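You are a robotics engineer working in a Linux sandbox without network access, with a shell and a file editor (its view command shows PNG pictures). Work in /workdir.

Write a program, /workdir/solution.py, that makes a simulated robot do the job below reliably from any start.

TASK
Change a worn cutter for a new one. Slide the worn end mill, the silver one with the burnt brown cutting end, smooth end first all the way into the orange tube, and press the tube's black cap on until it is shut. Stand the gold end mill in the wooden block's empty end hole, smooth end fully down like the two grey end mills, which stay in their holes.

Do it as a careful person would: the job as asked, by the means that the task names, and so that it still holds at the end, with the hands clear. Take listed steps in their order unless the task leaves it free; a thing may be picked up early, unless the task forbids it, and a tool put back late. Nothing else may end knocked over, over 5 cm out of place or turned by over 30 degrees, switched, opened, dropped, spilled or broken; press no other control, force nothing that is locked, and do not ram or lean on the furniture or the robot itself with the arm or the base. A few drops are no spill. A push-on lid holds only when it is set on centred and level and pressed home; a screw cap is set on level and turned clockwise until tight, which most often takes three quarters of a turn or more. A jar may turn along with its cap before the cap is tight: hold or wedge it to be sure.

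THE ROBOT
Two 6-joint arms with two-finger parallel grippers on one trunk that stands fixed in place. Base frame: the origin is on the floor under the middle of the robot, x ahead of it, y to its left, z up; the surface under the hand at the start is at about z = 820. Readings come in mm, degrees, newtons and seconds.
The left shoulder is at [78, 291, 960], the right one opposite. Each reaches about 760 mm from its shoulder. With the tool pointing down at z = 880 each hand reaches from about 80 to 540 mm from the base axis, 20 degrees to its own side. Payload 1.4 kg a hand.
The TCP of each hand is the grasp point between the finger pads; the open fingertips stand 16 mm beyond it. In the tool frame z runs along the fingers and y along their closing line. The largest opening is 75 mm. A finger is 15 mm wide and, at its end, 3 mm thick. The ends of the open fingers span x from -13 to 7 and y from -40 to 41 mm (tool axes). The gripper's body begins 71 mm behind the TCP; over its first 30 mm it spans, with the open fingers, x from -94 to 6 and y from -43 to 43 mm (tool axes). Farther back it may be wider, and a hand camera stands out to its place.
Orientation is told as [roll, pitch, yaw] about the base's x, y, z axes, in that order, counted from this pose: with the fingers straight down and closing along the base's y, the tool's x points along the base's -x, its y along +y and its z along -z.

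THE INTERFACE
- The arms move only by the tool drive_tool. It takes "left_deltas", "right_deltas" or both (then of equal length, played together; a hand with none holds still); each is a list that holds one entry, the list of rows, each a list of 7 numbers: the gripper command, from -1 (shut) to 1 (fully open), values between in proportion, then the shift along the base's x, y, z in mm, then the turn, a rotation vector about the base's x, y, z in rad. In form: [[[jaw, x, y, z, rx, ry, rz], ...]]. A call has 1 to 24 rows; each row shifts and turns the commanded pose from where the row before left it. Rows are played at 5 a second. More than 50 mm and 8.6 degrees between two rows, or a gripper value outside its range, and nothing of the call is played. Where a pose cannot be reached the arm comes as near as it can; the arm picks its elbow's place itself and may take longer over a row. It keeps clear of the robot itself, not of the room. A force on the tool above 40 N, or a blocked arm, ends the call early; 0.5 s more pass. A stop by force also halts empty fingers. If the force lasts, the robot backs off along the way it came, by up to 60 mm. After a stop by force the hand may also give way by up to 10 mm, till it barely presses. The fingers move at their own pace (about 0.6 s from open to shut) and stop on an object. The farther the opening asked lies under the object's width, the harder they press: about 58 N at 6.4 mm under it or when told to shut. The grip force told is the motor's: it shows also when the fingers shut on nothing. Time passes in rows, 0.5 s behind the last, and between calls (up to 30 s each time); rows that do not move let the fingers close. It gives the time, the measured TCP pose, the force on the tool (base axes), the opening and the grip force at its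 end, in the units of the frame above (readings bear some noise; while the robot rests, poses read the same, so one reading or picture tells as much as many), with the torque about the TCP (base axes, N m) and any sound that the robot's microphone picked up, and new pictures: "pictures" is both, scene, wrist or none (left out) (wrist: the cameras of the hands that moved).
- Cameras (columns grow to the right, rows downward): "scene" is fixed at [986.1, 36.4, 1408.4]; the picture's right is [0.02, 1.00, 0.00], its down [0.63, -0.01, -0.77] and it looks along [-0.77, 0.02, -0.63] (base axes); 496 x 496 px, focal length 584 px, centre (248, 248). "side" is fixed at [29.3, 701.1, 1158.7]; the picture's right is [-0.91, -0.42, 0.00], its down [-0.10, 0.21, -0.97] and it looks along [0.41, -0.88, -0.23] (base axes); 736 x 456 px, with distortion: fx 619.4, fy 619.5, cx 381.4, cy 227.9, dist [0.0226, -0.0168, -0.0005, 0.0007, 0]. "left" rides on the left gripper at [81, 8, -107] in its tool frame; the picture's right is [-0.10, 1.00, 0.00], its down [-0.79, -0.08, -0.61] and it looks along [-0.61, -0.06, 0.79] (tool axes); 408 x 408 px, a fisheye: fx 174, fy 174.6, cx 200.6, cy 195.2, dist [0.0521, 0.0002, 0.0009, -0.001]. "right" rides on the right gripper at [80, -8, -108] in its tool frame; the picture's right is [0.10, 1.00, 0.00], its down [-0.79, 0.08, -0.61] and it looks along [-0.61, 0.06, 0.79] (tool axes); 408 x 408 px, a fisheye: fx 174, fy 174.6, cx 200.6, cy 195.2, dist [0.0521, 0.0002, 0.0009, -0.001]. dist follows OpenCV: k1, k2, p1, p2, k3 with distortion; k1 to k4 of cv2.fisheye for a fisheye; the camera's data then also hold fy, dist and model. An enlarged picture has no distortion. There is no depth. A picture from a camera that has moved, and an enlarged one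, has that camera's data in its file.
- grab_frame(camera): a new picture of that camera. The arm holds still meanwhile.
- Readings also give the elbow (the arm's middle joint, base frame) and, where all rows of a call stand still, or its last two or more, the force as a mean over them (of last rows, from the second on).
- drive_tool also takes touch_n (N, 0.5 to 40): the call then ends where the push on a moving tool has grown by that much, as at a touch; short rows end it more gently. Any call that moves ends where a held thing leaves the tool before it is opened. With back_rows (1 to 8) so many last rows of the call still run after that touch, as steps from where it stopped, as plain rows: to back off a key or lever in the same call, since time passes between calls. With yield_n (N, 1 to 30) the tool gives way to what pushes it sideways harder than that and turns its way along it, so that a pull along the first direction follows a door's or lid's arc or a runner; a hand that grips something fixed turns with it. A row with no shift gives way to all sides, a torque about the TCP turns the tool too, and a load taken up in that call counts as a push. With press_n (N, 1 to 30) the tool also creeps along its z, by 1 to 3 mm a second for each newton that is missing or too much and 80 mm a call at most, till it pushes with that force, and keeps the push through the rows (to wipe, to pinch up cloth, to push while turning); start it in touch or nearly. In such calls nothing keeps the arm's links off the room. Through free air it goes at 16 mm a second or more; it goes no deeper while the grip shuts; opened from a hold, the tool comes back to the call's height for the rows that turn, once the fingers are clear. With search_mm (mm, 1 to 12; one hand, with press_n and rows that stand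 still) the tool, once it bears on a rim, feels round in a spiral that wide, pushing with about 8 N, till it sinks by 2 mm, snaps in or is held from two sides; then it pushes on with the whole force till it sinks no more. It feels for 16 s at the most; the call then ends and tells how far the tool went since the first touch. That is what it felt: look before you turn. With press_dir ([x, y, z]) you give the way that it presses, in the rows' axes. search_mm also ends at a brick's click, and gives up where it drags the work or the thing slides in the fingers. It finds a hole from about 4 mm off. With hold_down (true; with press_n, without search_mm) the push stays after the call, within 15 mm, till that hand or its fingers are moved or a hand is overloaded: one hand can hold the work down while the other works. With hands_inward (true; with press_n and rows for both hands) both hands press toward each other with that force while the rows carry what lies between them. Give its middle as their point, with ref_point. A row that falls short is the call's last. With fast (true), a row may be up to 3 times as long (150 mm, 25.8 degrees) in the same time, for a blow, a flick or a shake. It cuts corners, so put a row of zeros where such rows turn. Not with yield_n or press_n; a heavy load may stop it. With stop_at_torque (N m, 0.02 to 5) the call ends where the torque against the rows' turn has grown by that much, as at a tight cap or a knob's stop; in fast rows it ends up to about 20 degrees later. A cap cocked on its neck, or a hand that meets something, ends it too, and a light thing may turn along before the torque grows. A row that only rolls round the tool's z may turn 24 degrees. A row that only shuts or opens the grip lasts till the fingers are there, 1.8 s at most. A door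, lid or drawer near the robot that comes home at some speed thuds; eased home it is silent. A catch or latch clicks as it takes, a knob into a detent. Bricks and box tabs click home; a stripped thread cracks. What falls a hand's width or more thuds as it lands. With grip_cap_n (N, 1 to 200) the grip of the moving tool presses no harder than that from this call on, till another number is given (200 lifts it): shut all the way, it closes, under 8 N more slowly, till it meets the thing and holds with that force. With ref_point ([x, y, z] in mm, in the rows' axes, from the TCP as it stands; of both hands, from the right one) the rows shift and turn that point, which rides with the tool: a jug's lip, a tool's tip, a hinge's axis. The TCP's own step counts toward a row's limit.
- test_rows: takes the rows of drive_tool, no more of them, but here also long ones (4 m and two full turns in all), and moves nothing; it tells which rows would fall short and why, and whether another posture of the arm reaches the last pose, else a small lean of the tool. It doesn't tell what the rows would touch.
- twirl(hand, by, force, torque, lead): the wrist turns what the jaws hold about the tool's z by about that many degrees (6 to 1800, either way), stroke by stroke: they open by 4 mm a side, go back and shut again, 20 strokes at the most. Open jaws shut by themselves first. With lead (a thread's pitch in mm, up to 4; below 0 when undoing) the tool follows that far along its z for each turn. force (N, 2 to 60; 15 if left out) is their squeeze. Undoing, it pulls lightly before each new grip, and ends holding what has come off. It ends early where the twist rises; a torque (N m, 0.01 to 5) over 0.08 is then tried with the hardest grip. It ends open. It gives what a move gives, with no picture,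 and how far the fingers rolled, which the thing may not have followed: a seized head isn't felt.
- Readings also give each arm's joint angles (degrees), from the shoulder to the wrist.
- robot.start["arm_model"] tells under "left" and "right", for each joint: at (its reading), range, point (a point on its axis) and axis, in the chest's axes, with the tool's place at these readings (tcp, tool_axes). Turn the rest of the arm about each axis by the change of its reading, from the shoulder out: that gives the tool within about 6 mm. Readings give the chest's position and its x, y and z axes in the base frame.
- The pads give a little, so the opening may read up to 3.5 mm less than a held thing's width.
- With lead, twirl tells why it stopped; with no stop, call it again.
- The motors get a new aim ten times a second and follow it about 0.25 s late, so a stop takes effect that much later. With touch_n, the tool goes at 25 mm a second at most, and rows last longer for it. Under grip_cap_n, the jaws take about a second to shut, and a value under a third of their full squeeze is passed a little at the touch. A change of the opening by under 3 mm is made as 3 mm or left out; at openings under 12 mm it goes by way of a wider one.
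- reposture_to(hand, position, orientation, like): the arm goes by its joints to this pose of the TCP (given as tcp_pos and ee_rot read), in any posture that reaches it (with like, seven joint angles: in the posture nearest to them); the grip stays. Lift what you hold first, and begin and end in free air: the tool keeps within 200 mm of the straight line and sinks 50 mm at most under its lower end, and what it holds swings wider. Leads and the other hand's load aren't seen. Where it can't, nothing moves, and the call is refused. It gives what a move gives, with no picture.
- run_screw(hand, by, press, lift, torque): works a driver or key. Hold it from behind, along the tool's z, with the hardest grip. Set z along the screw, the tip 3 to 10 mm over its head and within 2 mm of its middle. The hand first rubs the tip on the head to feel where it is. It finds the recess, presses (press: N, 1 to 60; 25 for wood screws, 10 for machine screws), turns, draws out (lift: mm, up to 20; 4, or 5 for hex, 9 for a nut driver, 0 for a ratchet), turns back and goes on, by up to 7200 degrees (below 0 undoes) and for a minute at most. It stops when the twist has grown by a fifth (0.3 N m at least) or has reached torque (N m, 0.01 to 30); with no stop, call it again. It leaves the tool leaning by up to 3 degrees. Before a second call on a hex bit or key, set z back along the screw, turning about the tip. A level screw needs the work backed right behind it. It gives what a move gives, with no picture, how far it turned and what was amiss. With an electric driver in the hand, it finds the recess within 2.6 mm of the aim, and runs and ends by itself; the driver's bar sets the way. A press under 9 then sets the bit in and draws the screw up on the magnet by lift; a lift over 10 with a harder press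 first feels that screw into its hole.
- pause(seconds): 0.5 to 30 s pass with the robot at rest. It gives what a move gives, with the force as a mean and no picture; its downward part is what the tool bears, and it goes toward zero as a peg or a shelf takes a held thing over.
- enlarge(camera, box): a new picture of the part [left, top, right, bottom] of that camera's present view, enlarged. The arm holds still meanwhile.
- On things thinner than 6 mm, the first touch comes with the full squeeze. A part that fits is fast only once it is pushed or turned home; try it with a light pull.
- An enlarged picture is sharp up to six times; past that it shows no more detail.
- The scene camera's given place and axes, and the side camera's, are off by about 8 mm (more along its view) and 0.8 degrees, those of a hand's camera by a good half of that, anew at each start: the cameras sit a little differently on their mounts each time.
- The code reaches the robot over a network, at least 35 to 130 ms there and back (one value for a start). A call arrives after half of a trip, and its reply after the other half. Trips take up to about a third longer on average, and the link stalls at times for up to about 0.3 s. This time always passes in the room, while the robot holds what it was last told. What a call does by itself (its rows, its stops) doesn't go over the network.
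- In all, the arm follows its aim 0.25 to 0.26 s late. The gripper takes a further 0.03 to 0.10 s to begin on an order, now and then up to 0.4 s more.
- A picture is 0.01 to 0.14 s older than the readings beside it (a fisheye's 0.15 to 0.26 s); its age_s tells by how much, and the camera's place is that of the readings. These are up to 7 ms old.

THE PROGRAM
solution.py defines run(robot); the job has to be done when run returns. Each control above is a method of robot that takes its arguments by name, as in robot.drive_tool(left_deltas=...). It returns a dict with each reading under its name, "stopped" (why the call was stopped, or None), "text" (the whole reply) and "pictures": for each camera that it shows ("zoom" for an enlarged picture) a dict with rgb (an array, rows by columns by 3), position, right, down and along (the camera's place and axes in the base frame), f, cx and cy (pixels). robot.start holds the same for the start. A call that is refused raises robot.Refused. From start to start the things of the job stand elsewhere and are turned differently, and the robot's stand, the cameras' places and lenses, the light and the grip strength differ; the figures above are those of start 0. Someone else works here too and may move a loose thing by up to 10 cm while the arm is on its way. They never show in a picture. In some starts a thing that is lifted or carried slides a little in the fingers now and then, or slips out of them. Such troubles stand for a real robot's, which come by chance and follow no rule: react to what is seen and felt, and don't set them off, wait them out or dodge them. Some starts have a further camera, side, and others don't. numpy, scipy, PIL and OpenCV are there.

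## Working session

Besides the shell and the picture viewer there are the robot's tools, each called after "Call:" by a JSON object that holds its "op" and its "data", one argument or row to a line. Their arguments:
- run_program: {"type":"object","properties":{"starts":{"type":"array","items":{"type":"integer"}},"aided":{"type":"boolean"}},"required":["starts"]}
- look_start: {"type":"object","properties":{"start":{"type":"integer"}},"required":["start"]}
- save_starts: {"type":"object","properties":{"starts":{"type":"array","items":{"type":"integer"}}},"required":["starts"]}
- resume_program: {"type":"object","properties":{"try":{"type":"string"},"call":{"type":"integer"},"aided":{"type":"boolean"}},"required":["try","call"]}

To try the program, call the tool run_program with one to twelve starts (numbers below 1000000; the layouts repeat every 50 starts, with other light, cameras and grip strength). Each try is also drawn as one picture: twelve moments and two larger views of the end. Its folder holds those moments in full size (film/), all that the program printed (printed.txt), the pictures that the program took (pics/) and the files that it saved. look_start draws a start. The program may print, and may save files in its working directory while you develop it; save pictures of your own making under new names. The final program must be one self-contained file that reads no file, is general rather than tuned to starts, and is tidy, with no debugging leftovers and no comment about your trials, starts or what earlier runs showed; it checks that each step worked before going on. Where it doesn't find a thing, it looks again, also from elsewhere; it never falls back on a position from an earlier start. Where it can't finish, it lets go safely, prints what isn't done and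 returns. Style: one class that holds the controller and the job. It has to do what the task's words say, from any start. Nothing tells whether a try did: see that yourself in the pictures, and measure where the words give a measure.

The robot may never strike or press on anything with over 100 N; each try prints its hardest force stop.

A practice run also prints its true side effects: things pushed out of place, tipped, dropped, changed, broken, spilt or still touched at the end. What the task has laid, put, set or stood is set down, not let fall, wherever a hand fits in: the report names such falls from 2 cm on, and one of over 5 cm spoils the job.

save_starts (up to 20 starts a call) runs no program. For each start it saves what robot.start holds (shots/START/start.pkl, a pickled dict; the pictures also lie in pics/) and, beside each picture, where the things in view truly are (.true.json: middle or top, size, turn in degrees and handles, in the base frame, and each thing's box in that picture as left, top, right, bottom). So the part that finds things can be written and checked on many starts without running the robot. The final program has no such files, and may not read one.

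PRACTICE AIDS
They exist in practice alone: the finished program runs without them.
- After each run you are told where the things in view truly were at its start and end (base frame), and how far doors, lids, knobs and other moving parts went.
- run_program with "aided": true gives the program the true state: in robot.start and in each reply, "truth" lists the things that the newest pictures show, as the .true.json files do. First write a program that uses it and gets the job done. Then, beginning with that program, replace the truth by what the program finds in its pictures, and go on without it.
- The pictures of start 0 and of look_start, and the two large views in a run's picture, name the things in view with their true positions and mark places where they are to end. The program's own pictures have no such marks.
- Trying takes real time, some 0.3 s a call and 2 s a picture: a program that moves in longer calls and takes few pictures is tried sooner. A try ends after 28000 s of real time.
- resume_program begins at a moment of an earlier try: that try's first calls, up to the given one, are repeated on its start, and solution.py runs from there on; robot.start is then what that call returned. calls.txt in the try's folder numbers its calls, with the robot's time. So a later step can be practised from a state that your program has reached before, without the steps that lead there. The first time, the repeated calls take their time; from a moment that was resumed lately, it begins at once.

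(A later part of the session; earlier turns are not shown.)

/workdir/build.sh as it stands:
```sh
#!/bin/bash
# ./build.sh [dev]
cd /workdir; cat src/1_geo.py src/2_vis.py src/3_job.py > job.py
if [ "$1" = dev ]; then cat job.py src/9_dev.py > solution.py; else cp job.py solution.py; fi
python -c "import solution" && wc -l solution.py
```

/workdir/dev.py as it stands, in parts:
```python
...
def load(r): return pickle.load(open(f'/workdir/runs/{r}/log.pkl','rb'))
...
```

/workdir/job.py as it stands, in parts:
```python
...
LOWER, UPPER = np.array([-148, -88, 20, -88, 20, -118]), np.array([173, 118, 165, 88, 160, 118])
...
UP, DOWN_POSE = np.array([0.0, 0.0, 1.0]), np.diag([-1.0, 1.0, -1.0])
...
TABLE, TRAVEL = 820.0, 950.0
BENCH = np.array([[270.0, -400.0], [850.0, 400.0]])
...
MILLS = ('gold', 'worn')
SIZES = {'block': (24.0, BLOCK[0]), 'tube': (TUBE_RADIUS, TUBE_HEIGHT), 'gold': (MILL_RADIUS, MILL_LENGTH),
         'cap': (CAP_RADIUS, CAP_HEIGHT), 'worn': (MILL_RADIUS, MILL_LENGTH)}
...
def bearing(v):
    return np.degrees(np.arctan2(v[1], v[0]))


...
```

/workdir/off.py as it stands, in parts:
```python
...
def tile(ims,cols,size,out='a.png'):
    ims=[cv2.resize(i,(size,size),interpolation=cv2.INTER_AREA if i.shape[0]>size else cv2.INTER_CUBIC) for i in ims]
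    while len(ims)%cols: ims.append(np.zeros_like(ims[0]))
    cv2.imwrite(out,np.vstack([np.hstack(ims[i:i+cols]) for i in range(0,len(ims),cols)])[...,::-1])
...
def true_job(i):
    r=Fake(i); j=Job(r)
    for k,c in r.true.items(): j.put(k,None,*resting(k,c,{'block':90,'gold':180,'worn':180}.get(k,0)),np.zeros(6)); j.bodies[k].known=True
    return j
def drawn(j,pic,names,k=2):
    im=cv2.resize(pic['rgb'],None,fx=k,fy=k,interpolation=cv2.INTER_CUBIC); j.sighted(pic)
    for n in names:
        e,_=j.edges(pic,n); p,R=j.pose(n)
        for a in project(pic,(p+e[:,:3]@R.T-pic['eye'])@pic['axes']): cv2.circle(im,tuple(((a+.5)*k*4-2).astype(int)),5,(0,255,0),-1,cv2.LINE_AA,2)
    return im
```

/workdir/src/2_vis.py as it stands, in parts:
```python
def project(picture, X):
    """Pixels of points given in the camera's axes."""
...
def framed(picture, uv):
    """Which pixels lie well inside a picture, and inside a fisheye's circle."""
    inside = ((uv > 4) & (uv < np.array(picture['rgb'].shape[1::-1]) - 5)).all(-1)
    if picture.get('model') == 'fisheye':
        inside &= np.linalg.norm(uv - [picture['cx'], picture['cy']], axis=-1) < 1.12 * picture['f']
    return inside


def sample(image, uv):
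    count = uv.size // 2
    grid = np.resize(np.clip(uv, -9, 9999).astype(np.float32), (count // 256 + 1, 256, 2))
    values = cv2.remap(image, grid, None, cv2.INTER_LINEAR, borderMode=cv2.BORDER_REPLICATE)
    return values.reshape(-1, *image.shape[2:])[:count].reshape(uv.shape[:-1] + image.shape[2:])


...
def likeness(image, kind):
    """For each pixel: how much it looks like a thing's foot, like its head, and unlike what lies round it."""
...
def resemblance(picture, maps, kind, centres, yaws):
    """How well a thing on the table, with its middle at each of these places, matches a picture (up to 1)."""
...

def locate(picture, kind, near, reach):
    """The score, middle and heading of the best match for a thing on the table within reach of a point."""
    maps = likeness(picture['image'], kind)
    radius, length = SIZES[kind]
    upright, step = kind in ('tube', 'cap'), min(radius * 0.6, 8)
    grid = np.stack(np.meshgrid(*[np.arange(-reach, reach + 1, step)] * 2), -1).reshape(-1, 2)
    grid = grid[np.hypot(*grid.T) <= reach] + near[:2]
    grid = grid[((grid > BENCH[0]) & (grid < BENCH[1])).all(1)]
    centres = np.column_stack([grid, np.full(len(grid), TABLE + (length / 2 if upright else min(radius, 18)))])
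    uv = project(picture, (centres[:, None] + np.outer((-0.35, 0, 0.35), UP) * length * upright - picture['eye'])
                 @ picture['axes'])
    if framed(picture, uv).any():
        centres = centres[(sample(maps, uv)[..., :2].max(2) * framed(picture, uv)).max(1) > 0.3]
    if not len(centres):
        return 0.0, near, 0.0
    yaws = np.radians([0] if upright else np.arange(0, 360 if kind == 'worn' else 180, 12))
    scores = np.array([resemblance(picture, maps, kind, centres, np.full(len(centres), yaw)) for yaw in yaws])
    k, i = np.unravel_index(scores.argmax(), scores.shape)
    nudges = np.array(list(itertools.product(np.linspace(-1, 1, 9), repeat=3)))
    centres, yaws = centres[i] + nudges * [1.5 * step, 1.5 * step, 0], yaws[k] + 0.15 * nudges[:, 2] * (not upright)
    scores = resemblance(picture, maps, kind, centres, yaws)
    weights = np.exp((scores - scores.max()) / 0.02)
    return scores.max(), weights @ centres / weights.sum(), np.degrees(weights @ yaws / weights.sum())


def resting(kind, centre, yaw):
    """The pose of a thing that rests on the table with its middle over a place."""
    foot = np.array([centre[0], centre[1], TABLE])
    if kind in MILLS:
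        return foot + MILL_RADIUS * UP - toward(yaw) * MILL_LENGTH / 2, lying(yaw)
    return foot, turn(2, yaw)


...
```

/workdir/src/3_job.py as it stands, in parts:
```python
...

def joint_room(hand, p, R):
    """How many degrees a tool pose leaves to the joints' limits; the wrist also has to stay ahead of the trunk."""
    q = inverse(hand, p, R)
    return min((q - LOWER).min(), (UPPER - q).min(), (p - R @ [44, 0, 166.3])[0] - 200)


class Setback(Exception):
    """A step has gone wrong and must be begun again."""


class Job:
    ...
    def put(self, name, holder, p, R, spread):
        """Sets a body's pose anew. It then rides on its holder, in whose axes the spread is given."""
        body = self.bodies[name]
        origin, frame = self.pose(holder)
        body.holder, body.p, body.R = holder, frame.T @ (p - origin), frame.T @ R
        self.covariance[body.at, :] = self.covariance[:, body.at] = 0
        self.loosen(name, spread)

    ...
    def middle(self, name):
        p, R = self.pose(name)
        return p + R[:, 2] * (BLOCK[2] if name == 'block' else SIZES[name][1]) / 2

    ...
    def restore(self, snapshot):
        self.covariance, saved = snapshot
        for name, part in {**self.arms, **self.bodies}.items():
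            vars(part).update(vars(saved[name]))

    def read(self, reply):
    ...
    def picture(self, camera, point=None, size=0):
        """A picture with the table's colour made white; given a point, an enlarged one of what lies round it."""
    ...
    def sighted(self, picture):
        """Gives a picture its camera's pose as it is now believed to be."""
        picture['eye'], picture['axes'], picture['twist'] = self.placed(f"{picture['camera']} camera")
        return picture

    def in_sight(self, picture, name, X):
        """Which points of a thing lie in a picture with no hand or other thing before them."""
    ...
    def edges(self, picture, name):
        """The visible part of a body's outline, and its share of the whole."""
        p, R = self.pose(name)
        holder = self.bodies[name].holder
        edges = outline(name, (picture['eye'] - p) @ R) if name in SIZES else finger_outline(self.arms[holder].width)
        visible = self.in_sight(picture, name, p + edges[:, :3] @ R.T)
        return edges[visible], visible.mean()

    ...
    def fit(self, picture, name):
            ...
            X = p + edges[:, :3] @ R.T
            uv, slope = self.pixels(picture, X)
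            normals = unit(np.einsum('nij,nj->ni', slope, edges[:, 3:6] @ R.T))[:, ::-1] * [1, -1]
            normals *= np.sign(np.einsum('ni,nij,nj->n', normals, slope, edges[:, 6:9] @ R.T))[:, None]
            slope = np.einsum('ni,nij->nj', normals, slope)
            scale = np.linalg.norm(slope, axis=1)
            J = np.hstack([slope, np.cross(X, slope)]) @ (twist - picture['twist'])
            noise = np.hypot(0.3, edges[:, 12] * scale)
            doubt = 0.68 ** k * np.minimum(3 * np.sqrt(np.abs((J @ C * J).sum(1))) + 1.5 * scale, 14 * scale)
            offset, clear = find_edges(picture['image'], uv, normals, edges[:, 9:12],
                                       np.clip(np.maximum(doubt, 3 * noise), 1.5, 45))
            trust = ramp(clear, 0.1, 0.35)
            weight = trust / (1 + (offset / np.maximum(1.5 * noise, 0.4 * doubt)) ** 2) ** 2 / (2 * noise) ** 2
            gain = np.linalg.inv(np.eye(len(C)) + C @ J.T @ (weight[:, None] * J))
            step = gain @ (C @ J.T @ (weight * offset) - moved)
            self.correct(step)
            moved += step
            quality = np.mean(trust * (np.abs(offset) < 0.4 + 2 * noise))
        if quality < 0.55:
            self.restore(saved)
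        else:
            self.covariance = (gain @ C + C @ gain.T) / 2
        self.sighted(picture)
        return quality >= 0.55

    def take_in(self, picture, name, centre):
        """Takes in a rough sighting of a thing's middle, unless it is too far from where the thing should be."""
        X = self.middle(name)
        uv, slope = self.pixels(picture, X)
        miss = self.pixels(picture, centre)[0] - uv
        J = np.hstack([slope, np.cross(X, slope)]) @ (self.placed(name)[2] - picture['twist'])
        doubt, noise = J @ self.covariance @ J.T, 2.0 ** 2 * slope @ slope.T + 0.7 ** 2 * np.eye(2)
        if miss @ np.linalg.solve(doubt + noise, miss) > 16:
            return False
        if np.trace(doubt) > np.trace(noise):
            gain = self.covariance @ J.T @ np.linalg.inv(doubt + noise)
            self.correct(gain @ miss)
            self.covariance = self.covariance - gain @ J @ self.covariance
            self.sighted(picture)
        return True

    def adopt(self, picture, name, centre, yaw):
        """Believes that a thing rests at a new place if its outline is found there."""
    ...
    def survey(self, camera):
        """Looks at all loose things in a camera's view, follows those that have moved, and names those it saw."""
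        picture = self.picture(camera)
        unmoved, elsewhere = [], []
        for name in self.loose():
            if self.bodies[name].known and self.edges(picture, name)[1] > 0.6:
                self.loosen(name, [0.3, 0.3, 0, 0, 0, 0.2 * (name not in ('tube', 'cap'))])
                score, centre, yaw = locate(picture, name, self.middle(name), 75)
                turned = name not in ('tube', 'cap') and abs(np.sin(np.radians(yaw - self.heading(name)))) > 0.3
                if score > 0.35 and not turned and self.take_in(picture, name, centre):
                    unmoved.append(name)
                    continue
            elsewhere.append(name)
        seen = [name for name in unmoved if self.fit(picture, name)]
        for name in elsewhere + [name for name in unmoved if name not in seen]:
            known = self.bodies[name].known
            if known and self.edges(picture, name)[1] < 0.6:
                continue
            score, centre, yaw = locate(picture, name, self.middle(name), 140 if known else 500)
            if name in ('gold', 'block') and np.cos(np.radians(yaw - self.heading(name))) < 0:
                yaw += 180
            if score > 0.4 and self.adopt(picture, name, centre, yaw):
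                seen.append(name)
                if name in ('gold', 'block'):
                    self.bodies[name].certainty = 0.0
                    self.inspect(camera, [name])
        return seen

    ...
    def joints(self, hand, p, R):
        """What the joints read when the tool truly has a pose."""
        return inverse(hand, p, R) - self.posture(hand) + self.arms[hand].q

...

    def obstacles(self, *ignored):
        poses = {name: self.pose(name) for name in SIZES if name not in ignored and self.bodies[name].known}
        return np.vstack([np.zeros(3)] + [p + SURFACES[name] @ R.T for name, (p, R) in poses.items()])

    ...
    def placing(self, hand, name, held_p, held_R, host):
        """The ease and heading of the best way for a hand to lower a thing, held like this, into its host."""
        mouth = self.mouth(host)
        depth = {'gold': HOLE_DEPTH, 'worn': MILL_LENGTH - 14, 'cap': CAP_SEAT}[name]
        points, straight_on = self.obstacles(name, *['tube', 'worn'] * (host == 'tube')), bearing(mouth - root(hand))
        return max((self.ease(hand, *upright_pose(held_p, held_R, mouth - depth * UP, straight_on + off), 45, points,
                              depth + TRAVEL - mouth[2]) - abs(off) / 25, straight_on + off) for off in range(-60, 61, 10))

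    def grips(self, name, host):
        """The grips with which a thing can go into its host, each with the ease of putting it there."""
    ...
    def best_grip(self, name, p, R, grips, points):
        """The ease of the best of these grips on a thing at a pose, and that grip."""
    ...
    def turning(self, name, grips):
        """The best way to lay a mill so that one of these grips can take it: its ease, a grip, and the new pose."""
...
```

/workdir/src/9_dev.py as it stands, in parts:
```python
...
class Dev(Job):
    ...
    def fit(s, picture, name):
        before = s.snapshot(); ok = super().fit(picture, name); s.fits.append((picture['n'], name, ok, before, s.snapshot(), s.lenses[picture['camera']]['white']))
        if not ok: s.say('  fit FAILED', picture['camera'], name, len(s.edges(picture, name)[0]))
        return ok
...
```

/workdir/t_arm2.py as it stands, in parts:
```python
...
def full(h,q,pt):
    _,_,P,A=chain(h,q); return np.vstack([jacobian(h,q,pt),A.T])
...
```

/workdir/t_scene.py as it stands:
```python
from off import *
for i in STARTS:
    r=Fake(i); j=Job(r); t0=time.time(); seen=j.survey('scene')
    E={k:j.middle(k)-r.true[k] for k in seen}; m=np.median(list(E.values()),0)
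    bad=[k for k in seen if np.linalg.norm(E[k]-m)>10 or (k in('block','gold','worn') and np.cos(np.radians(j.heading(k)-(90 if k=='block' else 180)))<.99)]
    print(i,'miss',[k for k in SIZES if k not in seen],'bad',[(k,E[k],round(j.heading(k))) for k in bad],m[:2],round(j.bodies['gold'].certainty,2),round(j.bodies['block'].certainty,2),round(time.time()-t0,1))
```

View /workdir/a.png

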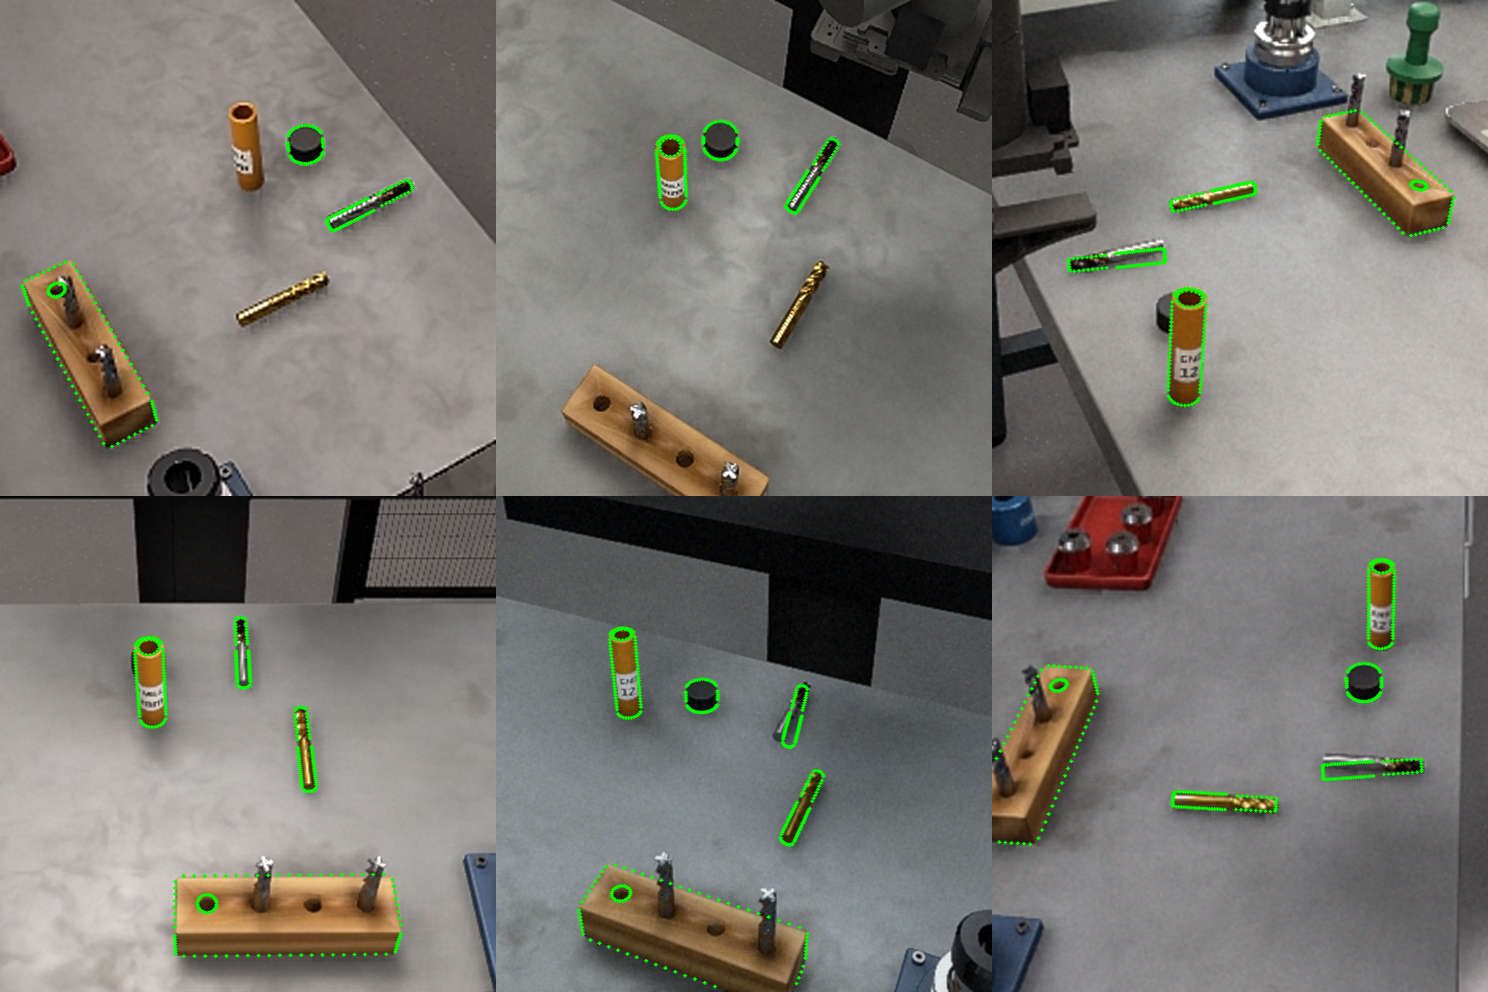

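```bash
cd /workdir && python - <<'EOF'
s=open('src/3_job.py').read()
s=s.replace("""            doubt = 0.68 ** k * np.minimum(3 * np.sqrt(np.abs((J @ C * J).sum(1))) + 1.5 * scale, 14 * scale)
""","""            widest = np.where((edges[:, 8] == 0) & (name in MILLS), 4, 12) * scale
            doubt = 0.7 ** k * np.minimum(3 * np.sqrt(np.abs((J @ C * J).sum(1))) + 1.5 * scale, widest)
""")
s=s.replace("""        if quality < 0.55:
            self.restore(saved)""","""        self.quality = quality
        if quality < 0.55:
            self.restore(saved)""")
s=s.replace("locate(picture, name, self.middle(name), 75)","self.locate(picture, name, 75)").replace("locate(picture, name, self.middle(name), 140 if known else 500)","self.locate(picture, name, 140 if known else 500)")
s=s.replace('''    def take_in(self''','''    def locate(self, picture, name, reach):
        """The score, middle and heading of the best match for a thing on the table, within reach of its last place."""
        maps = likeness(picture['image'], name)
        radius, length = SIZES[name]
        upright, step = name in ('tube', 'cap'), min(radius * 0.6, 8)
        grid = np.stack(np.meshgrid(*[np.arange(-reach, reach + 1, step)] * 2), -1).reshape(-1, 2)
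        grid = grid[np.hypot(*grid.T) <= reach] + self.middle(name)[:2]
        grid = grid[((grid > BENCH[0]) & (grid < BENCH[1])).all(1)]
        centres = np.column_stack([grid, np.full(len(grid), TABLE + (length / 2 if upright else min(radius, 18)))])
        spine = centres[:, None] + np.outer((-0.35, 0, 0.35), UP) * length * upright
        uv = project(picture, (spine - picture['eye']) @ picture['axes'])
        centres = centres[(sample(maps, uv)[..., :2].max(2) * framed(picture, uv)).max(1) > 0.3]
        if name not in ('block', 'tube') and reach > 100:
            centres = centres[self.in_sight(picture, name, centres)]
        if not len(centres):
            return 0.0, None, 0.0
        yaws = np.radians([0] if upright else np.arange(0, 360 if name == 'worn' else 180, 12))
        scores = np.array([resemblance(picture, maps, name, centres, np.full(len(centres), yaw)) for yaw in yaws])
        k, i = np.unravel_index(scores.argmax(), scores.shape)
        nudges = np.array(list(itertools.product(np.linspace(-1, 1, 9), repeat=3)))
        centres, yaws = centres[i] + nudges * [1.5 * step, 1.5 * step, 0], yaws[k] + 0.15 * nudges[:, 2] * (not upright)
        scores = resemblance(picture, maps, name, centres, yaws)
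        weights = np.exp((scores - scores.max()) / 0.02)
        return scores.max(), weights @ centres / weights.sum(), np.degrees(weights @ yaws / weights.sum())

    def take_in(self''')
open('src/3_job.py','w').write(s)
s=open('src/2_vis.py').read()
a=s.index('def locate('); b=s.index('def resting(')
s=s[:a]+s[b:]
open('src/2_vis.py','w').write(s)
s=open('src/9_dev.py').read()
s=s.replace("name, len(s.edges(picture, name)[0]))","name, len(s.edges(picture, name)[0]), round(s.quality, 2))")
open('src/9_dev.py','w').write(s)
EOF
./build.sh dev; python t_scene.py | grep -v "miss \[\] bad \[\]"
cat > t_plan.py <<'EOF'
from off import *
for i in range(30):
    j=true_job(i); t0=time.time(); out=[]
    for name,host in(('worn','tube'),('cap','tube'),('gold','block')):
        G=j.grips(name,host); e,g=j.best_grip(name,*j.pose(name),G,j.obstacles(name))
        if name in MILLS and e<6:
            e2,g2,pose=j.turning(name,G); e3,g3=j.best_grip(name,*pose,G,j.obstacles(name))
            out.append(f"{name} {e2:.0f} A:{g2.hand[0]} {g2.along} {g2.heading} {g2.tilt} -> {(pose[0]+41.5*pose[1][:,2]-j.middle(name))[:2].round()} {bearing(pose[1][:,2]):.0f} B:{g3.hand[0]} {g3.tilt} {g3.ease:.0f}")
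        else: out.append(f"{name} {e:.0f} {g.hand[0]} h{g.heading} t{g.tilt} {g.ease:.0f}")
        if name!='gold': j.put(name,'tube',j.pose('tube')[0]+(4 if name=='worn' else 77)*UP,np.eye(3),np.zeros(6))
    print(i,' | '.join(out),round(time.time()-t0))
EOF
python t_plan.py
```

```text
1327 solution.py
2 miss [] bad [('worn', array([-12.9,  -4.2,   0. ]), -170)] [-14.1  -7.4] 0.31 0.17 1.1
4 miss [] bad [('block', array([11.3,  7.1, -0. ]), -89), ('worn', array([7.3, 9.6, 0. ]), -171)] [8.3 6.4] 0.65 0.07 1.2
5 miss [] bad [('gold', array([12. , -6.4,  0. ]), 1)] [12.8 -7.6] 0.13 0.11 2.1
6 miss ['tube'] bad [] [3.4 2.3] 0.22 0.01 2.1
8 miss ['block'] bad [] [ 3.4 -9.5] 0.17 0.0 1.0
9 miss [] bad [('block', array([-22.5, -29.7,  -0. ]), -84), ('cap', array([-31. , -36.6,   0. ]), 0)] [-22.5 -30.4] 0.5 -0.55 1.0
12 miss ['block'] bad [] [-11.9   3.9] 0.5 0.0 1.1
13 miss ['block'] bad [('gold', array([140.7, -25. ,   0. ]), 88)] [ 2.1 -1.7] -0.04 0.0 1.1
14 miss ['block'] bad [] [-6.8 -5.7] 0.64 0.0 0.8
15 miss ['block', 'gold'] bad [] [-3.7 -7.4] 0.0 0.0 0.9
18 miss [] bad [('gold', array([1.9, 3.3, 0. ]), 0)] [1.9 3.3] -0.73 0.06 2.0
21 miss ['cap'] bad [('worn', array([ 8.9, 21.1, -0. ]), 169)] [12.  27.2] 0.6 0.01 1.6
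22 miss ['block'] bad [] [-3.9 -3.5] 0.64 0.0 0.8
24 miss ['block'] bad [] [-0.7 -2.1] 0.56 0.0 0.8
55 miss [] bad [('worn', array([1.6, 7.4, 0. ]), -170)] [1.9 1.8] 0.8 0.09 1.4
56 miss ['cap'] bad [] [ 1.7 -6.6] 0.43 0.16 1.3
58 miss ['block'] bad [] [-1.1 -9.5] 0.39 0.0 0.9
64 miss [] bad [('block', array([-3.9,  0.9, -0. ]), -91)] [-7.5  1.3] 0.38 0.02 0.9
69 miss [] bad [('worn', array([-11.1, -17.9,   0. ]), -171)] [-11.1 -25.1] 0.45 0.36 1.0
0 worn 8 r h0 t-20 14 | cap 16 l h-45 t20 15 | gold 11 A:l 42 180 34 -> [-90. -90.] 165 B:r -20 13 1
1 worn 12 A:l 42 180 22 -> [45.  0.] 150 B:r -30 15 | cap 16 r h30 t20 15 | gold 12 A:l 42 180 34 -> [-45.   0.] 165 B:r -25 13 1
2 worn 13 A:l 42 180 22 -> [0. 0.] 90 B:l -30 15 | cap 15 l h-45 t36 14 | gold 0 A:l 57 180 34 -> [0. 0.] 105 B:l -20 3 0
3 worn 8 r h0 t-20 14 | cap 17 r h45 t20 15 | gold 11 A:l 42 180 22 -> [-45. -90.] 165 B:r -20 13 0
4 worn 13 A:l 42 180 34 -> [0. 0.] 75 B:l -30 15 | cap 16 r h30 t20 15 | gold -3 A:l 42 180 34 -> [-45.  45.] -135 B:l -20 1 0
5 worn 13 A:l 42 180 34 -> [0. 0.] 75 B:l -30 15 | cap 14 l h-60 t36 14 | gold -3 A:l 42 180 34 -> [-45.  45.] -135 B:l -20 1 0
6 worn 13 A:l 42 180 34 -> [0. 0.] 75 B:l -30 15 | cap 15 r h30 t36 14 | gold -3 A:l 42 180 34 -> [-45.  45.] -135 B:l -20 1 0
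7 worn 13 A:l 42 180 34 -> [0. 0.] 75 B:l -30 15 | cap 15 l h-45 t28 14 | gold 10 A:l 72 180 34 -> [-90. -45.] 165 B:r -20 13 0
8 worn 13 A:l 42 180 22 -> [0. 0.] 75 B:l -30 15 | cap 14 l h-75 t36 14 | gold 10 A:l 42 180 34 -> [-90. -45.] 165 B:r -20 13 0
9 worn 13 A:l 42 180 22 -> [0. 0.] 75 B:l -30 15 | cap 15 l h-45 t36 14 | gold 10 A:l 42 180 34 -> [-90. -45.] 165 B:r -20 13 0
10 worn 13 A:l 42 180 22 -> [0. 0.] 75 B:l -30 15 | cap 14 l h-75 t36 14 | gold 10 A:l 42 180 34 -> [-90. -45.] 165 B:r -20 13 0
11 worn 13 A:l 42 180 34 -> [0. 0.] 75 B:l -30 15 | cap 8 l h-75 t36 13 | gold 4 A:l 42 180 34 -> [-90. -90.] 150 B:r -20 7 0
12 worn 13 A:l 42 180 34 -> [0. 0.] 75 B:l -30 15 | cap 16 r h15 t20 15 | gold -3 A:l 42 180 34 -> [-45.  45.] -135 B:l -20 1 0
13 worn 12 A:l 72 180 34 -> [ 0. 45.] 75 B:l -30 15 | cap 15 r h75 t36 14 | gold 1 A:l 27 180 22 -> [-45. -45.] 165 B:r -25 10 0
14 worn 12 A:l 42 180 22 -> [45.  0.] 150 B:r -30 15 | cap 15 r h30 t20 14 | gold 12 A:l 72 180 34 -> [-45.   0.] 165 B:r -25 13 0
15 worn 8 r h0 t-20 15 | cap 15 l h-30 t28 14 | gold 10 A:l 42 180 22 -> [-90. -90.] 165 B:r -20 13 0
16 worn 12 A:l 42 180 22 -> [45.  0.] 165 B:r -30 15 | cap 17 r h45 t20 15 | gold 12 A:l 42 180 22 -> [-45. -45.] 165 B:r -20 13 0
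17 worn 12 A:l 42 180 22 -> [ 45. -45.] 150 B:r -30 15 | cap 16 l h-45 t20 15 | gold 4 A:l 72 180 34 -> [-45.   0.] 165 B:r -30 13 1
18 worn 13 A:l 42 180 34 -> [0. 0.] 75 B:l -30 15 | cap 15 r h30 t28 14 | gold 10 A:l 42 180 34 -> [-90. -45.] 165 B:r -20 13 0
19 worn 13 A:l 42 180 34 -> [0. 0.] 75 B:l -30 15 | cap 16 r h15 t28 15 | gold 10 A:l 42 180 34 -> [-45. -90.] 150 B:r -20 12 1
20 worn 0 A:l 72 180 34 -> [0. 0.] 60 B:l -20 15 | cap 14 r h75 t36 14 | gold 1 A:l 42 180 34 -> [0. 0.] 90 B:l -25 3 1
21 worn 13 A:l 42 180 22 -> [0. 0.] 90 B:l -30 15 | cap 15 l h-75 t28 14 | gold 0 A:l 57 180 34 -> [0. 0.] 105 B:l -20 3 0
22 worn 13 A:l 42 180 34 -> [0. 0.] 75 B:l -30 15 | cap 15 l h-30 t36 14 | gold -4 A:l 72 180 34 -> [-90.   0.] 90 B:l -20 1 0
23 worn 2 A:l 72 180 34 -> [0. 0.] 60 B:l -20 15 | cap 14 r h90 t36 14 | gold -1 A:l 42 180 22 -> [-90.   0.] 165 B:r -25 10 1
24 worn 13 A:l 42 180 22 -> [0. 0.] 75 B:l -30 15 | cap 15 r h30 t28 15 | gold 10 A:l 42 180 34 -> [-90. -45.] 165 B:r -20 13 0
25 worn 4 A:l 12 180 12 -> [ 0. 90.] 75 B:l -20 14 | cap 14 r h90 t36 14 | gold 1 A:l 42 180 34 -> [0. 0.] 90 B:l -25 3 1
26 worn 13 A:l 42 180 34 -> [0. 0.] 75 B:l -30 15 | cap 15 r h30 t36 14 | gold -3 A:l 42 180 34 -> [-45.  45.] -135 B:l -20 1 0
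27 worn 12 A:l 42 180 22 -> [45.  0.] 165 B:r -30 15 | cap 16 r h75 t12 16 | gold 12 A:l 42 180 22 -> [-45. -45.] 165 B:r -20 13 0
28 worn 12 A:l 42 180 22 -> [45.  0.] 165 B:r -30 15 | cap 16 r h30 t28 15 | gold 12 A:l 42 180 22 -> [-45. -45.] 165 B:r -20 13 0
29 worn 12 A:l 42 180 22 -> [45.  0.] 165 B:r -30 15 | cap 16 r h45 t20 15 | gold 12 A:l 42 180 22 -> [-45. -45.] 165 B:r -20 13 1
```

```bash
cd /workdir && python - <<'EOF'
s=open('src/3_job.py').read()
a=s.index('def joint_room('); b=s.index('class Setback')
s=s[:a]+s[b:]
s=s.replace("joint_room(","self.joint_room(")
s=s.replace('''    def obstacles(self''','''    def joint_room(self, hand, p, R):
        """How many degrees a tool pose leaves to the joints' limits; the wrist also has to stay ahead of the trunk."""
        q = self.joints(hand, p, R)
        return min((q - LOWER).min(), (UPPER - q).min(), (p - R @ [44, 0, 166.3])[0] - 200)

    def obstacles(self''')
s=s.replace("straight_on + off), 45, points,","straight_on + off), 2 * SIZES[name][0] + 17, points,")
s=s.replace("""            if score > 0.4 and self.adopt(picture, name, centre, yaw):""","""            if score > (0.4 if name == 'tube' else 0.63) and self.adopt(picture, name, centre, yaw):""")
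open('src/3_job.py','w').write(s)
EOF
./build.sh dev; python t_plan.py | sed 's/cap[^|]*|//' | awk '$3<8 || $0 ~ /gold -?[0-7] /'
```

```text
1326 solution.py
2 worn 13 A:l 42 180 22 -> [0. 0.] 90 B:l -30 15 |  gold 6 A:l 57 180 34 -> [0. 0.] 105 B:l -20 8 0
4 worn 13 A:l 42 180 34 -> [0. 0.] 75 B:l -30 15 |  gold 3 A:l 42 180 34 -> [-45.  45.] -135 B:l -20 6 0
5 worn 13 A:l 42 180 34 -> [0. 0.] 75 B:l -30 15 |  gold 3 A:l 42 180 34 -> [-45.  45.] -135 B:l -20 6 0
6 worn 13 A:l 42 180 34 -> [0. 0.] 75 B:l -30 15 |  gold 3 A:l 42 180 34 -> [-45.  45.] -135 B:l -20 6 0
11 worn 13 A:l 42 180 34 -> [0. 0.] 75 B:l -30 15 |  gold 6 A:l 42 180 34 -> [-90. -90.] 150 B:r -20 9 0
12 worn 13 A:l 42 180 34 -> [0. 0.] 75 B:l -30 15 |  gold 3 A:l 42 180 34 -> [-45.  45.] -135 B:l -20 6 0
13 worn 12 A:l 72 180 34 -> [ 0. 45.] 75 B:l -30 15 |  gold 7 A:l 42 180 34 -> [0. 0.] 90 B:l -25 8 1
17 worn 12 A:l 42 180 22 -> [ 45. -45.] 150 B:r -30 15 |  gold 4 A:l 72 180 34 -> [ 0. 45.] 90 B:l -20 8 1
20 worn 0 A:l 72 180 34 -> [0. 0.] 60 B:l -20 15 |  gold 7 A:l 42 180 34 -> [0. 0.] 90 B:l -30 8 1
21 worn 13 A:l 42 180 22 -> [0. 0.] 90 B:l -30 15 |  gold 6 A:l 57 180 34 -> [0. 0.] 105 B:l -20 8 0
22 worn 13 A:l 42 180 34 -> [0. 0.] 75 B:l -30 15 |  gold 2 A:l 72 180 34 -> [-90.   0.] 90 B:l -20 6 0
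23 worn 2 A:l 72 180 34 -> [0. 0.] 60 B:l -20 15 |  gold 7 A:l 42 180 34 -> [0. 0.] 90 B:l -25 8 1
25 worn 4 A:l 12 180 12 -> [ 0. 90.] 75 B:l -20 14 |  gold 7 A:l 42 180 34 -> [0. 0.] 90 B:l -30 8 1
26 worn 13 A:l 42 180 34 -> [0. 0.] 75 B:l -30 15 |  gold 3 A:l 42 180 34 -> [-45.  45.] -135 B:l -20 6 0
```

Call:
{"op": "run_program", "data": {
  "starts": [3],
  "aided": true
}}

```text
start 3: the program ran to its end; ended at 337 s after 214 calls; force stops 0; side effects: none; picture: runs/020_start3/film.png
truly, at the start (base frame, mm): worn 12 mm end mill middle [344.0, 100.0, 826.0], turned -90.0 degrees; tube top [398.0, -117.0, 824.0], turned -130.0 degrees; end mill tube middle [398.0, -117.0, 866.0], turned -130.0 degrees; 12 mm end mill middle [459.0, 150.0, 826.0], turned -90.0 degrees; fourth block hole top [620.0, 63.0, 828.0], turned -90.0 degrees; tube cap middle [360.0, 10.0, 829.0], turned -90.0 degrees; 12 mm end mill middle [620.0, 177.0, 869.0], turned -90.0 degrees; 12 mm end mill middle [620.0, 101.0, 869.0], turned -50.0 degrees; end mill block middle [620.0, 120.0, 838.0], turned -90.0 degrees; collet nut middle [620.0, 320.0, 927.0], turned -90.0 degrees; collet middle [626.0, -140.0, 844.0], turned -90.0 degrees; collet middle [626.0, -192.0, 844.0], turned -90.0 degrees; collet middle [626.0, -244.0, 844.0], turned -90.0 degrees; tool holder middle [449.0, 511.0, 1082.0], turned -90.0 degrees; collet chuck middle [620.0, 320.0, 882.0], turned -90.0 degrees; collet tray middle [650.0, -190.0, 829.0], turned -88.0 degrees
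truly, at the end (base frame, mm): worn 12 mm end mill middle [406.0, -113.0, 865.0], turned 134.0 degrees; tube top [405.0, -114.0, 824.0], turned -128.0 degrees; end mill tube middle [405.0, -114.0, 866.0], turned -128.0 degrees; 12 mm end mill middle [459.0, 150.0, 826.0], turned -90.0 degrees; fourth block hole top [620.0, 63.0, 828.0], turned -90.0 degrees; tool holder middle [362.0, 503.0, 1087.0], turned -90.0 degrees; tube cap middle [405.0, -113.0, 908.0], turned -107.0 degrees; tool holder middle [449.0, 511.0, 1082.0], turned -90.0 degrees; tool holder middle [554.0, 517.0, 1090.0], turned -90.0 degrees; collet nut middle [620.0, 320.0, 927.0], turned -90.0 degrees; collet chuck middle [620.0, 320.0, 882.0], turned -90.0 degrees; 12 mm end mill middle [620.0, 177.0, 869.0], turned -90.0 degrees; collet middle [626.0, -244.0, 844.0], turned -90.0 degrees
truly, parts that move: bench scale tare button slides from 0 (shut) to 2 (open) mm: -0 at the start, -0 to -0 on the way, -0 at the end
Setback: the worn is not where it was.
Setback: the tube is not where it was.
Setback: the tube is not where it was.
Setback: the tube is not where it was.
Setback: the tube is not where it was.
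Not done: the tube is not shut.
```

```bash
cd /workdir && grep -v "glide" runs/020_start3/trace.txt | cut -c1-190 | head -130
```

```text
[8 8s]   adopt scene block True [560.   0. 838.] -> [609.9 119.7 838. ] 90
[9 8s]  inspect scene block[618.8 116.9 838. ] cert 0.11
[9 8s]   adopt scene tube True [560.   0. 866.] -> [ 390.3 -115.4  866. ] 0
[9 8s]   adopt scene gold True [560.    0.  861.5] -> [455.1 148.9 826. ] -1
[10 8s]   adopt scene gold True [455.6 149.2 826. ] -> [455.6 149.2 826. ] 179
[10 8s]  inspect scene gold[-2.2 -0.7  0. ] cert 0.85
[10 8s]   adopt scene cap True [560.   0. 829.] -> [353.4   7.8 829. ] 0
[10 8s]   adopt scene worn True [560.    0.  861.5] -> [341.5  98.3 826. ] 178
[10 8s]  survey scene block[618.8 116.6 838. ] tube[-7.6 -3.5  0. ] gold[-2.3 -0.7  0. ] cap[-5.8 -1.6  0. ] worn[-4.9 -0.7 -0. ]
[12 16s]   settle 1 err [ 0.1 -0.  -0.1] sag [-0.03, -0.08, 0.08, -0.07, -0.06, 0.04]
[13 16s]  inspect left 
[14 16s]  survey scene block[-1.8 -3.7 -0. ] tube[-8.  -3.7  0. ] gold[-3.  -1.4  0. ] cap[-6.3 -1.8  0. ] worn[-5.4 -0.9 -0. ]
[16 19s]  survey left block[-1.1 -4.5 -0. ] tube[-6.8 -4.6  0. ] gold[-2.2 -2.5  0. ] cap[-5.3 -3.   0. ] worn[-4.6 -1.5 -0. ]
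[18 23s]   adopt left worn True [339.1  95.7 826. ] -> [453.5 140.8 826. ] 176
[18 23s]  survey left block[-1.4 -6.7 -0. ] tube[-5.9 -7.6  0. ] gold[-3.  -4.7  0. ] cap[-5.7 -5.3  0. ] worn[109.4  39.   -0. ]
[21 33s]   settle 1 err [-0.   0.3 -0.3] sag [-0.03, -0.09, 0.06, -0.04, -0.02, -0.1]
[22 33s]  inspect right 
[23 33s]  survey scene block[-1.5 -6.7 -0. ] tube[-6.4 -7.5  0. ] cap[-5.7 -5.6 -0. ]
[25 36s]   fit FAILED right worn 63 0.47
[25 36s]   adopt right worn True [455.6 140.1 826. ] -> [342.3  92.4 826. ] 171
[25 36s]  survey right block[ 1.1 -4.6 -0. ] tube[-2.3 -6.9  0. ] cap[-2.9 -4.6 -0. ] worn[-4.1 -6.1 -0. ]
[27 40s]  survey right block[ 5.  1. -0.] tube[ 3.  -2.5  0. ] gold[ 2.6  1.1 -0. ] cap[ 1.3 -0.6 -0. ] worn[ 0.3 -2.3 -0. ]
[28 44s] PICK worn {'hand': 'right', 'along': 80.0, 'heading': 0, 'tilt': -20, 'opening': 28, 'ease': np.float64(13.816605249162365)}
[30 51s] ['right hand out of reach, approached as far as the arm can: row 2 (row 2: the arm would meet the other arm; short by 6.0 mm and 2.0 degrees)']
[31 51s]  survey scene block[ 5.6  1.2 -0. ] tube[ 3.2 -2.2  0. ] gold[ 2.9  1.2 -0. ] cap[ 2.2 -0.7 -0. ] worn[ 0.9 -3.1  0. ]
[32 51s]  survey right tube[ 5.2 -1.6  0. ] gold[ 3.8  2.3 -0. ] cap[ 3.8 -0.4 -0. ] worn[ 2.3 -2.7  0. ]
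[36 63s]   settle 3 err [ 0.5 -1.   1. ] sag [0.66, 0.71, -0.68, 0.01, 0.33, -0.99]
[37 63s]   fit FAILED right worn 72 0.46
[37 63s]  inspect right 
[37 63s] RECOVER NoneType: None

[41 72s]   adopt scene block True [626.7 122.7 838. ] -> [627.1 121.8 838. ] 91
[42 72s]  inspect scene block[626.8 122.9 838. ] cert 0.11
[42 72s]   adopt scene tube True [ 403.2 -118.6  866. ] -> [ 404.2 -118.6  866. ] 0
[42 72s]   adopt scene gold True [462.9 152.2 826. ] -> [464.8 152.2 826. ] 180
[43 72s]  inspect scene gold[4.4 2.4 0. ] cert 0.58
[43 72s]   adopt scene cap True [363.9   9.4 829. ] -> [365.  10. 829.] 0
[43 72s]   adopt scene worn True [346.5  97.2 826. ] -> [348.7  99.2 826. ] 179
[43 72s]  survey scene block[627.  122.5 838. ] tube[ 4.9 -1.8  0. ] gold[4.5 2.4 0. ] cap[ 4.1 -0.4  0. ] worn[ 3.3  0.3 -0. ]
[43 72s] PICK worn {'hand': 'left', 'along': 42, 'heading': 180, 'tilt': 12, 'opening': 26, 'ease': 15.25}
[45 77s]  survey scene block[ 6.9  2.3 -0. ] tube[ 4.9 -1.8  0. ] gold[4.3 1.9 0. ] cap[ 4.1 -0.4  0. ] worn[ 3.3  0.3 -0. ]
[46 77s]   fit FAILED left block 78 0.52
[46 77s]   fit FAILED left gold 49 0.07
[46 77s]   adopt left tube True [ 402.9 -118.6  866. ] -> [ 405.8 -120.3  866. ] 0
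[46 77s]   adopt left block True [627.3 122.1 838. ] -> [626.2 106.6 838. ] 87
[47 77s]  inspect left block[  7.4 -11.6  -0. ] cert 0.00
[47 77s]  survey left cap[ 4.3 -0.3  0. ] worn[ 3.4  1.1 -0. ] tube[ 8.3 -3.6 -0. ] block[  7.4 -11.6  -0. ]
[49 84s]   settle 1 err [-0.3  0.  -0.5] sag [-0.02, -0.09, 0.0, -0.01, -0.01, -0.0]
[50 84s]  inspect left worn[ 4.   0.6 -0. ]
[55 89s]  inspect left worn[ 4.2  0.4 -0. ]
[57 93s]  picked True 10.8
[57 93s] LAY [432.4  89.6 826. ] 165
[60 98s]   adopt scene block True [627.5 106.3 838. ] -> [627.4 121.6 838. ] 91
[61 98s]  inspect scene block[ 7.4  2.1 -0. ] cert 0.11
[61 98s]  survey scene tube[ 5.4 -2.   0. ] gold[4.5 1.6 0. ] cap[ 4.2 -0.6 -0. ] block[ 7.4  2.1 -0. ]
[62 98s]  survey left tube[ 5.  -1.8  0. ] gold[ 3.2  2.  -0. ] cap[ 3.2  0.1 -0. ]
[64 104s]   settle 1 err [ 0.3  0.6 -1.1] sag [0.02, -0.29, 0.14, -0.12, -0.04, 0.07]
[73 116s]   fit FAILED left tube 88 0.34
[73 116s]   adopt left tube False [ 403.  -118.6  866.1] -> [ 431.8 -188.5  866. ] 0
[73 116s]  survey left block[ 6.1  3.2 -0. ] gold[ 3.1  2.4 -0. ] cap[ 3.2  0.1 -0. ] worn[ 2.7  1.3 -0. ]
[73 116s] PICK worn {'hand': 'right', 'along': 80.0, 'heading': 0, 'tilt': -30, 'opening': 28, 'ease': np.float64(14.919439528722613)}
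[75 125s] ['right hand out of reach, approached as far as the arm can: row 24 (row 24: the arm would meet the other arm; short by 27.0 mm and 7.0 degrees)']
[77 126s]  survey scene block[ 5.9  3.1 -0. ] tube[ 4.5 -1.5  0.1] gold[ 3.   2.3 -0. ] cap[ 3.2 -0.1 -0. ] worn[ 3.2  1.1 -0. ]
[78 126s]   fit FAILED right tube 88 0.4
[78 126s]   adopt right tube False [ 403.3 -118.   866.1] -> [ 408.  -156.7  866. ] 0
[78 126s]  survey right block[ 6.2  3.7 -0. ] gold[ 3.3  3.2 -0. ] cap[ 4.   0.2 -0. ] worn[ 3.7  1.3 -0. ]
[83 142s]   settle 4 err [-0.5 -2.6 -1.8] sag [3.04, 4.43, -5.07, 1.23, 1.36, -4.95]
[84 142s]  inspect right worn[ 4.   1.4 -0. ]
[89 149s]  inspect right worn[ 4.   1.4 -0. ]
[91 153s]  picked True 11.0
[92 154s] ['right hand out of reach, approached as far as the arm can: row 4 (row 4: the arm would meet the other arm; short by 4.0 mm and 0.0 degrees)']
[93 154s]  inspect right worn[3.6 2.4 4.8]
[97 162s]  survey scene block[ 6.7  4.4 -0. ] tube[ 5.8 -0.6  0.1] gold[ 3.7  3.3 -0. ] cap[ 4.4  0.6 -0. ]
[98 162s]  survey left tube[ 6.9 -1.5  0.1] gold[ 5.1  2.  -0. ] cap[ 5.4 -0.5 -0. ]
[99 162s]   fit FAILED right tube 88 0.24
[99 162s]   adopt right tube False [ 405.  -118.5  866.1] -> [433.2 -94.6 866. ] 0
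[99 162s]  survey right block[ 8.2  2.9 -0. ] gold[5.2 2.  0. ]
[100 162s]  inspect right worn[7.8 0.1 2.2]
[105 178s]   settle 4 err [ 3.2 -1.  -2.5] sag [7.82, -0.17, -5.46, 6.32, 6.34, -5.14]
[106 178s]  inspect right tube[ 7.3 -1.1  0.1] worn[ 7.4 -0.1  1.6]
[107 178s]  inspect left tube[ 7.1 -0.8  0.1] worn[7.5 0.3 1.5]
[107 178s]  MEASURE landing [4.61, -2.0] h 19.1 slant 4.1 held [61.5  0.4 53.4] [-0.851, -0.007, -0.525]
[108 181s]   settle 1 err [ 1.   0.5 -0.8] sag [7.79, -0.38, -5.47, 6.55, 6.33, -4.88]
[109 181s]  inspect right tube[ 7.3 -0.9  0.1] worn[ 7.1 -0.1  1.9]
[110 181s]  inspect left tube[ 7.3 -1.   0.1] worn[ 7.2 -0.2  1.9]
[110 181s]  MEASURE landing [1.04, 0.7] h 8.4 slant 1.3 held [61.4  0.4 53.4] [-0.853, -0.008, -0.523]
[116 188s] DIP worn True [ 1.4  1.6 -5. ]
[122 199s] PICK cap {'hand': 'right', 'along': 0, 'heading': 45, 'tilt': 20, 'opening': 48, 'ease': np.float64(15.283960258428959)}
[124 203s]   fit FAILED scene tube 88 0.14
[124 203s]   adopt scene tube True [ 405.3 -118.   866.1] -> [ 411.8 -116.7  866. ] 0
[124 203s]  survey scene block[ 8.3  3.4 -0. ] gold[ 5.3  2.5 -0. ] cap[ 5.8 -0.1 -0. ] tube[ 6.5 -0.4  0. ]
[125 203s]   fit FAILED right tube 88 0.12
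[125 203s]   adopt right tube False [ 411.4 -114.2  866. ] -> [ 444.  -123.8  866. ] 0
[125 203s]  survey right block[ 8.2  3.4 -0. ] gold[5.4 2.9 0. ] cap[ 5.9  0.1 -0. ]
[130 219s]   settle 4 err [ 2.  -1.  -0.1] sag [4.58, 1.23, -6.9, 6.65, 1.25, -4.32]
[131 219s]  inspect right cap[ 6.1  0.5 -0. ]
[136 225s]  inspect right cap[ 6.1  0.6 -0. ]
[138 230s]  picked True 30.7
[140 232s]  inspect right cap[5.1 0.6 1.3]
[143 235s]  survey scene block[ 8.5  4.  -0. ] tube[6.8 0.1 0. ] gold[5.6 3.1 0. ]
[144 235s]  survey left tube[7.1 0.1 0. ] gold[5.7 3.  0. ]
[145 235s]   fit FAILED right tube 80 0.38
[145 235s]   adopt right tube False [ 412. -114.  866.] -> [ 429.8 -100.8  866. ] 0
[145 235s]  survey right gold[5.6 2.9 0. ]
[146 235s]  inspect right cap[ 6.9 -0.4  1.8]
[149 244s]   settle 2 err [ 2.1 -1.6  0.4] sag [5.29, 0.53, -5.41, 5.75, 1.4, -3.91]
[150 244s]  inspect right tube[7.1 0.5 0. ] cap[8.2 0.3 0.3]
[151 244s]  inspect left tube[6.8 0.9 0. ] cap[7.5 0.4 1. ]
[151 244s]  MEASURE landing [3.81, -2.98] h 22.0 slant 3.1 held [ 5.9 -0.1 18. ] [-0.356, -0.007, -0.935]
[153 251s]   settle 2 err [-0.2 -0.1 -0.6] sag [5.32, 0.32, -5.18, 5.71, 1.35, -3.68]
[154 251s]  inspect right tube[6.8 0.9 0. ] cap[7.1 0.6 1.1]
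[155 251s]  inspect left tube[6.6 0.8 0. ] cap[7.  0.6 1.5]
[155 251s]  MEASURE landing [-0.21, 0.46] h 8.4 slant 1.3 held [ 5.8 -0.1 18.3] [-0.354, -0.008, -0.935]
[158 261s]  trim 3 [0.07, 0.01]
[159 261s]  inspect right tube[6.7 0.8 0. ] cap[7.2 0.3 0.3]
[160 261s]  inspect left tube[6.6 0.7 0. ] cap[7.1 0.2 0.7]
[160 261s]  MEASURE landing [-0.14, 0.1] h 8.7 slant 1.3 held [ 5.8 -0.1 18.3] [-0.352, -0.009, -0.936]
[169 270s] DIP cap True [ -0.9  -0.3 -10.5]
[176 279s]  survey left gold[5.1 3.  0. ]
[177 279s]  survey right gold[5.  2.9 0. ]
[177 279s] RECOVER NoneType: None

[179 283s]   adopt scene block True [628.  124.4 838. ] -> [628.4 123.4 838. ] 91
[180 283s]  inspect scene block[628.1 124.6 838. ] cert 0.11
[180 283s]   adopt scene tube False [ 411.6 -113.2  866. ] -> [ 415.8 -113.8  866. ] 0
[180 283s]   adopt scene gold True [464.  152.9 826. ] -> [465.4 153.2 826. ] 180
[181 283s]  inspect scene gold[5.5 3.9 0. ] cert 0.67
[181 283s]  survey scene block[628.1 124.5 838. ] gold[5.5 3.9 0. ]
[183 286s]   fit FAILED left tube 50 0.51
[183 286s]   adopt left tube False [ 411.5 -113.1  866. ] -> [402.5 -98.7 866. ] 0
```

```bash
cd /workdir && cat >> off.py <<'EOF'
class Replay:
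    "a logged run"
    def __init__(s,run):
        s.D=pickle.load(open(glob.glob(f'runs/{run}*/log.pkl')[0],'rb')); s.start=s.D['start']; s.log=s.D['log']
        s.job=Job(s)
    def grab_frame(s,camera): return next(r for k,kw,r in s.log if k=='grab_frame' and kw['camera']==camera)
    def at(s,n,name=None,after=False,last=False):
        F=[f for f in s.D['fits'] if f[0]==n and name in(None,f[1])] or [max((f for f in s.D['fits'] if f[0]<n),key=lambda f:f[0])]
        f=F[-1 if last else 0]; s.job.restore(copy.deepcopy(f[4 if after else 3])); k,kw,r=s.log[n-1]
        s.job.read(next(r for k,_,r in s.log[n-1::-1]+[(0,0,s.start)] if 'left_tcp_pos' in r))
        pic=dict(list(r['pictures'].values())[0],camera=kw['camera']); pic['image']=np.float32(pic['rgb']/f[5]); s.truth=r.get('truth')
        return s.job.sighted(pic)
EOF
cat > v.py <<'EOF'
# v.py run cols size n[:name[:crop]] ...   (draws the state after the fits)
from off import *
R=Replay(sys.argv[1]); ims=[]
for a in sys.argv[4:]:
    n,*rest=a.split(':'); n=int(n); name=rest[0] if rest and rest[0] else None
    pic=R.at(n,name,after=len(rest)<3,last=len(rest)<3); j=R.job
    names=[name] if name else [k for k in SIZES if j.bodies[k].known]
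    im=drawn(j,pic,names,3)
    if len(rest)>1 and rest[1]:
        u,v=(project(pic,(j.middle(name)-pic['eye'])@pic['axes'])*3).astype(int); h=int(rest[1])*3; im=cv2.copyMakeBorder(im,h,h,h,h,0)[max(v,0):max(v,0)+2*h,max(u,0):max(u,0)+2*h]
    im=cv2.resize(im,(int(sys.argv[3]),)*2,interpolation=cv2.INTER_AREA); cv2.putText(im,a,(5,20),0,.7,(255,255,0),2); ims.append(im)
tile(ims,int(sys.argv[2]),int(sys.argv[3]))
EOF
python v.py 020 4 480 18:worn::b 37 46:block::b 73:tube::b 78:tube::b 99:tube::b 145:tube::b 50
```

```text
(no output)
```

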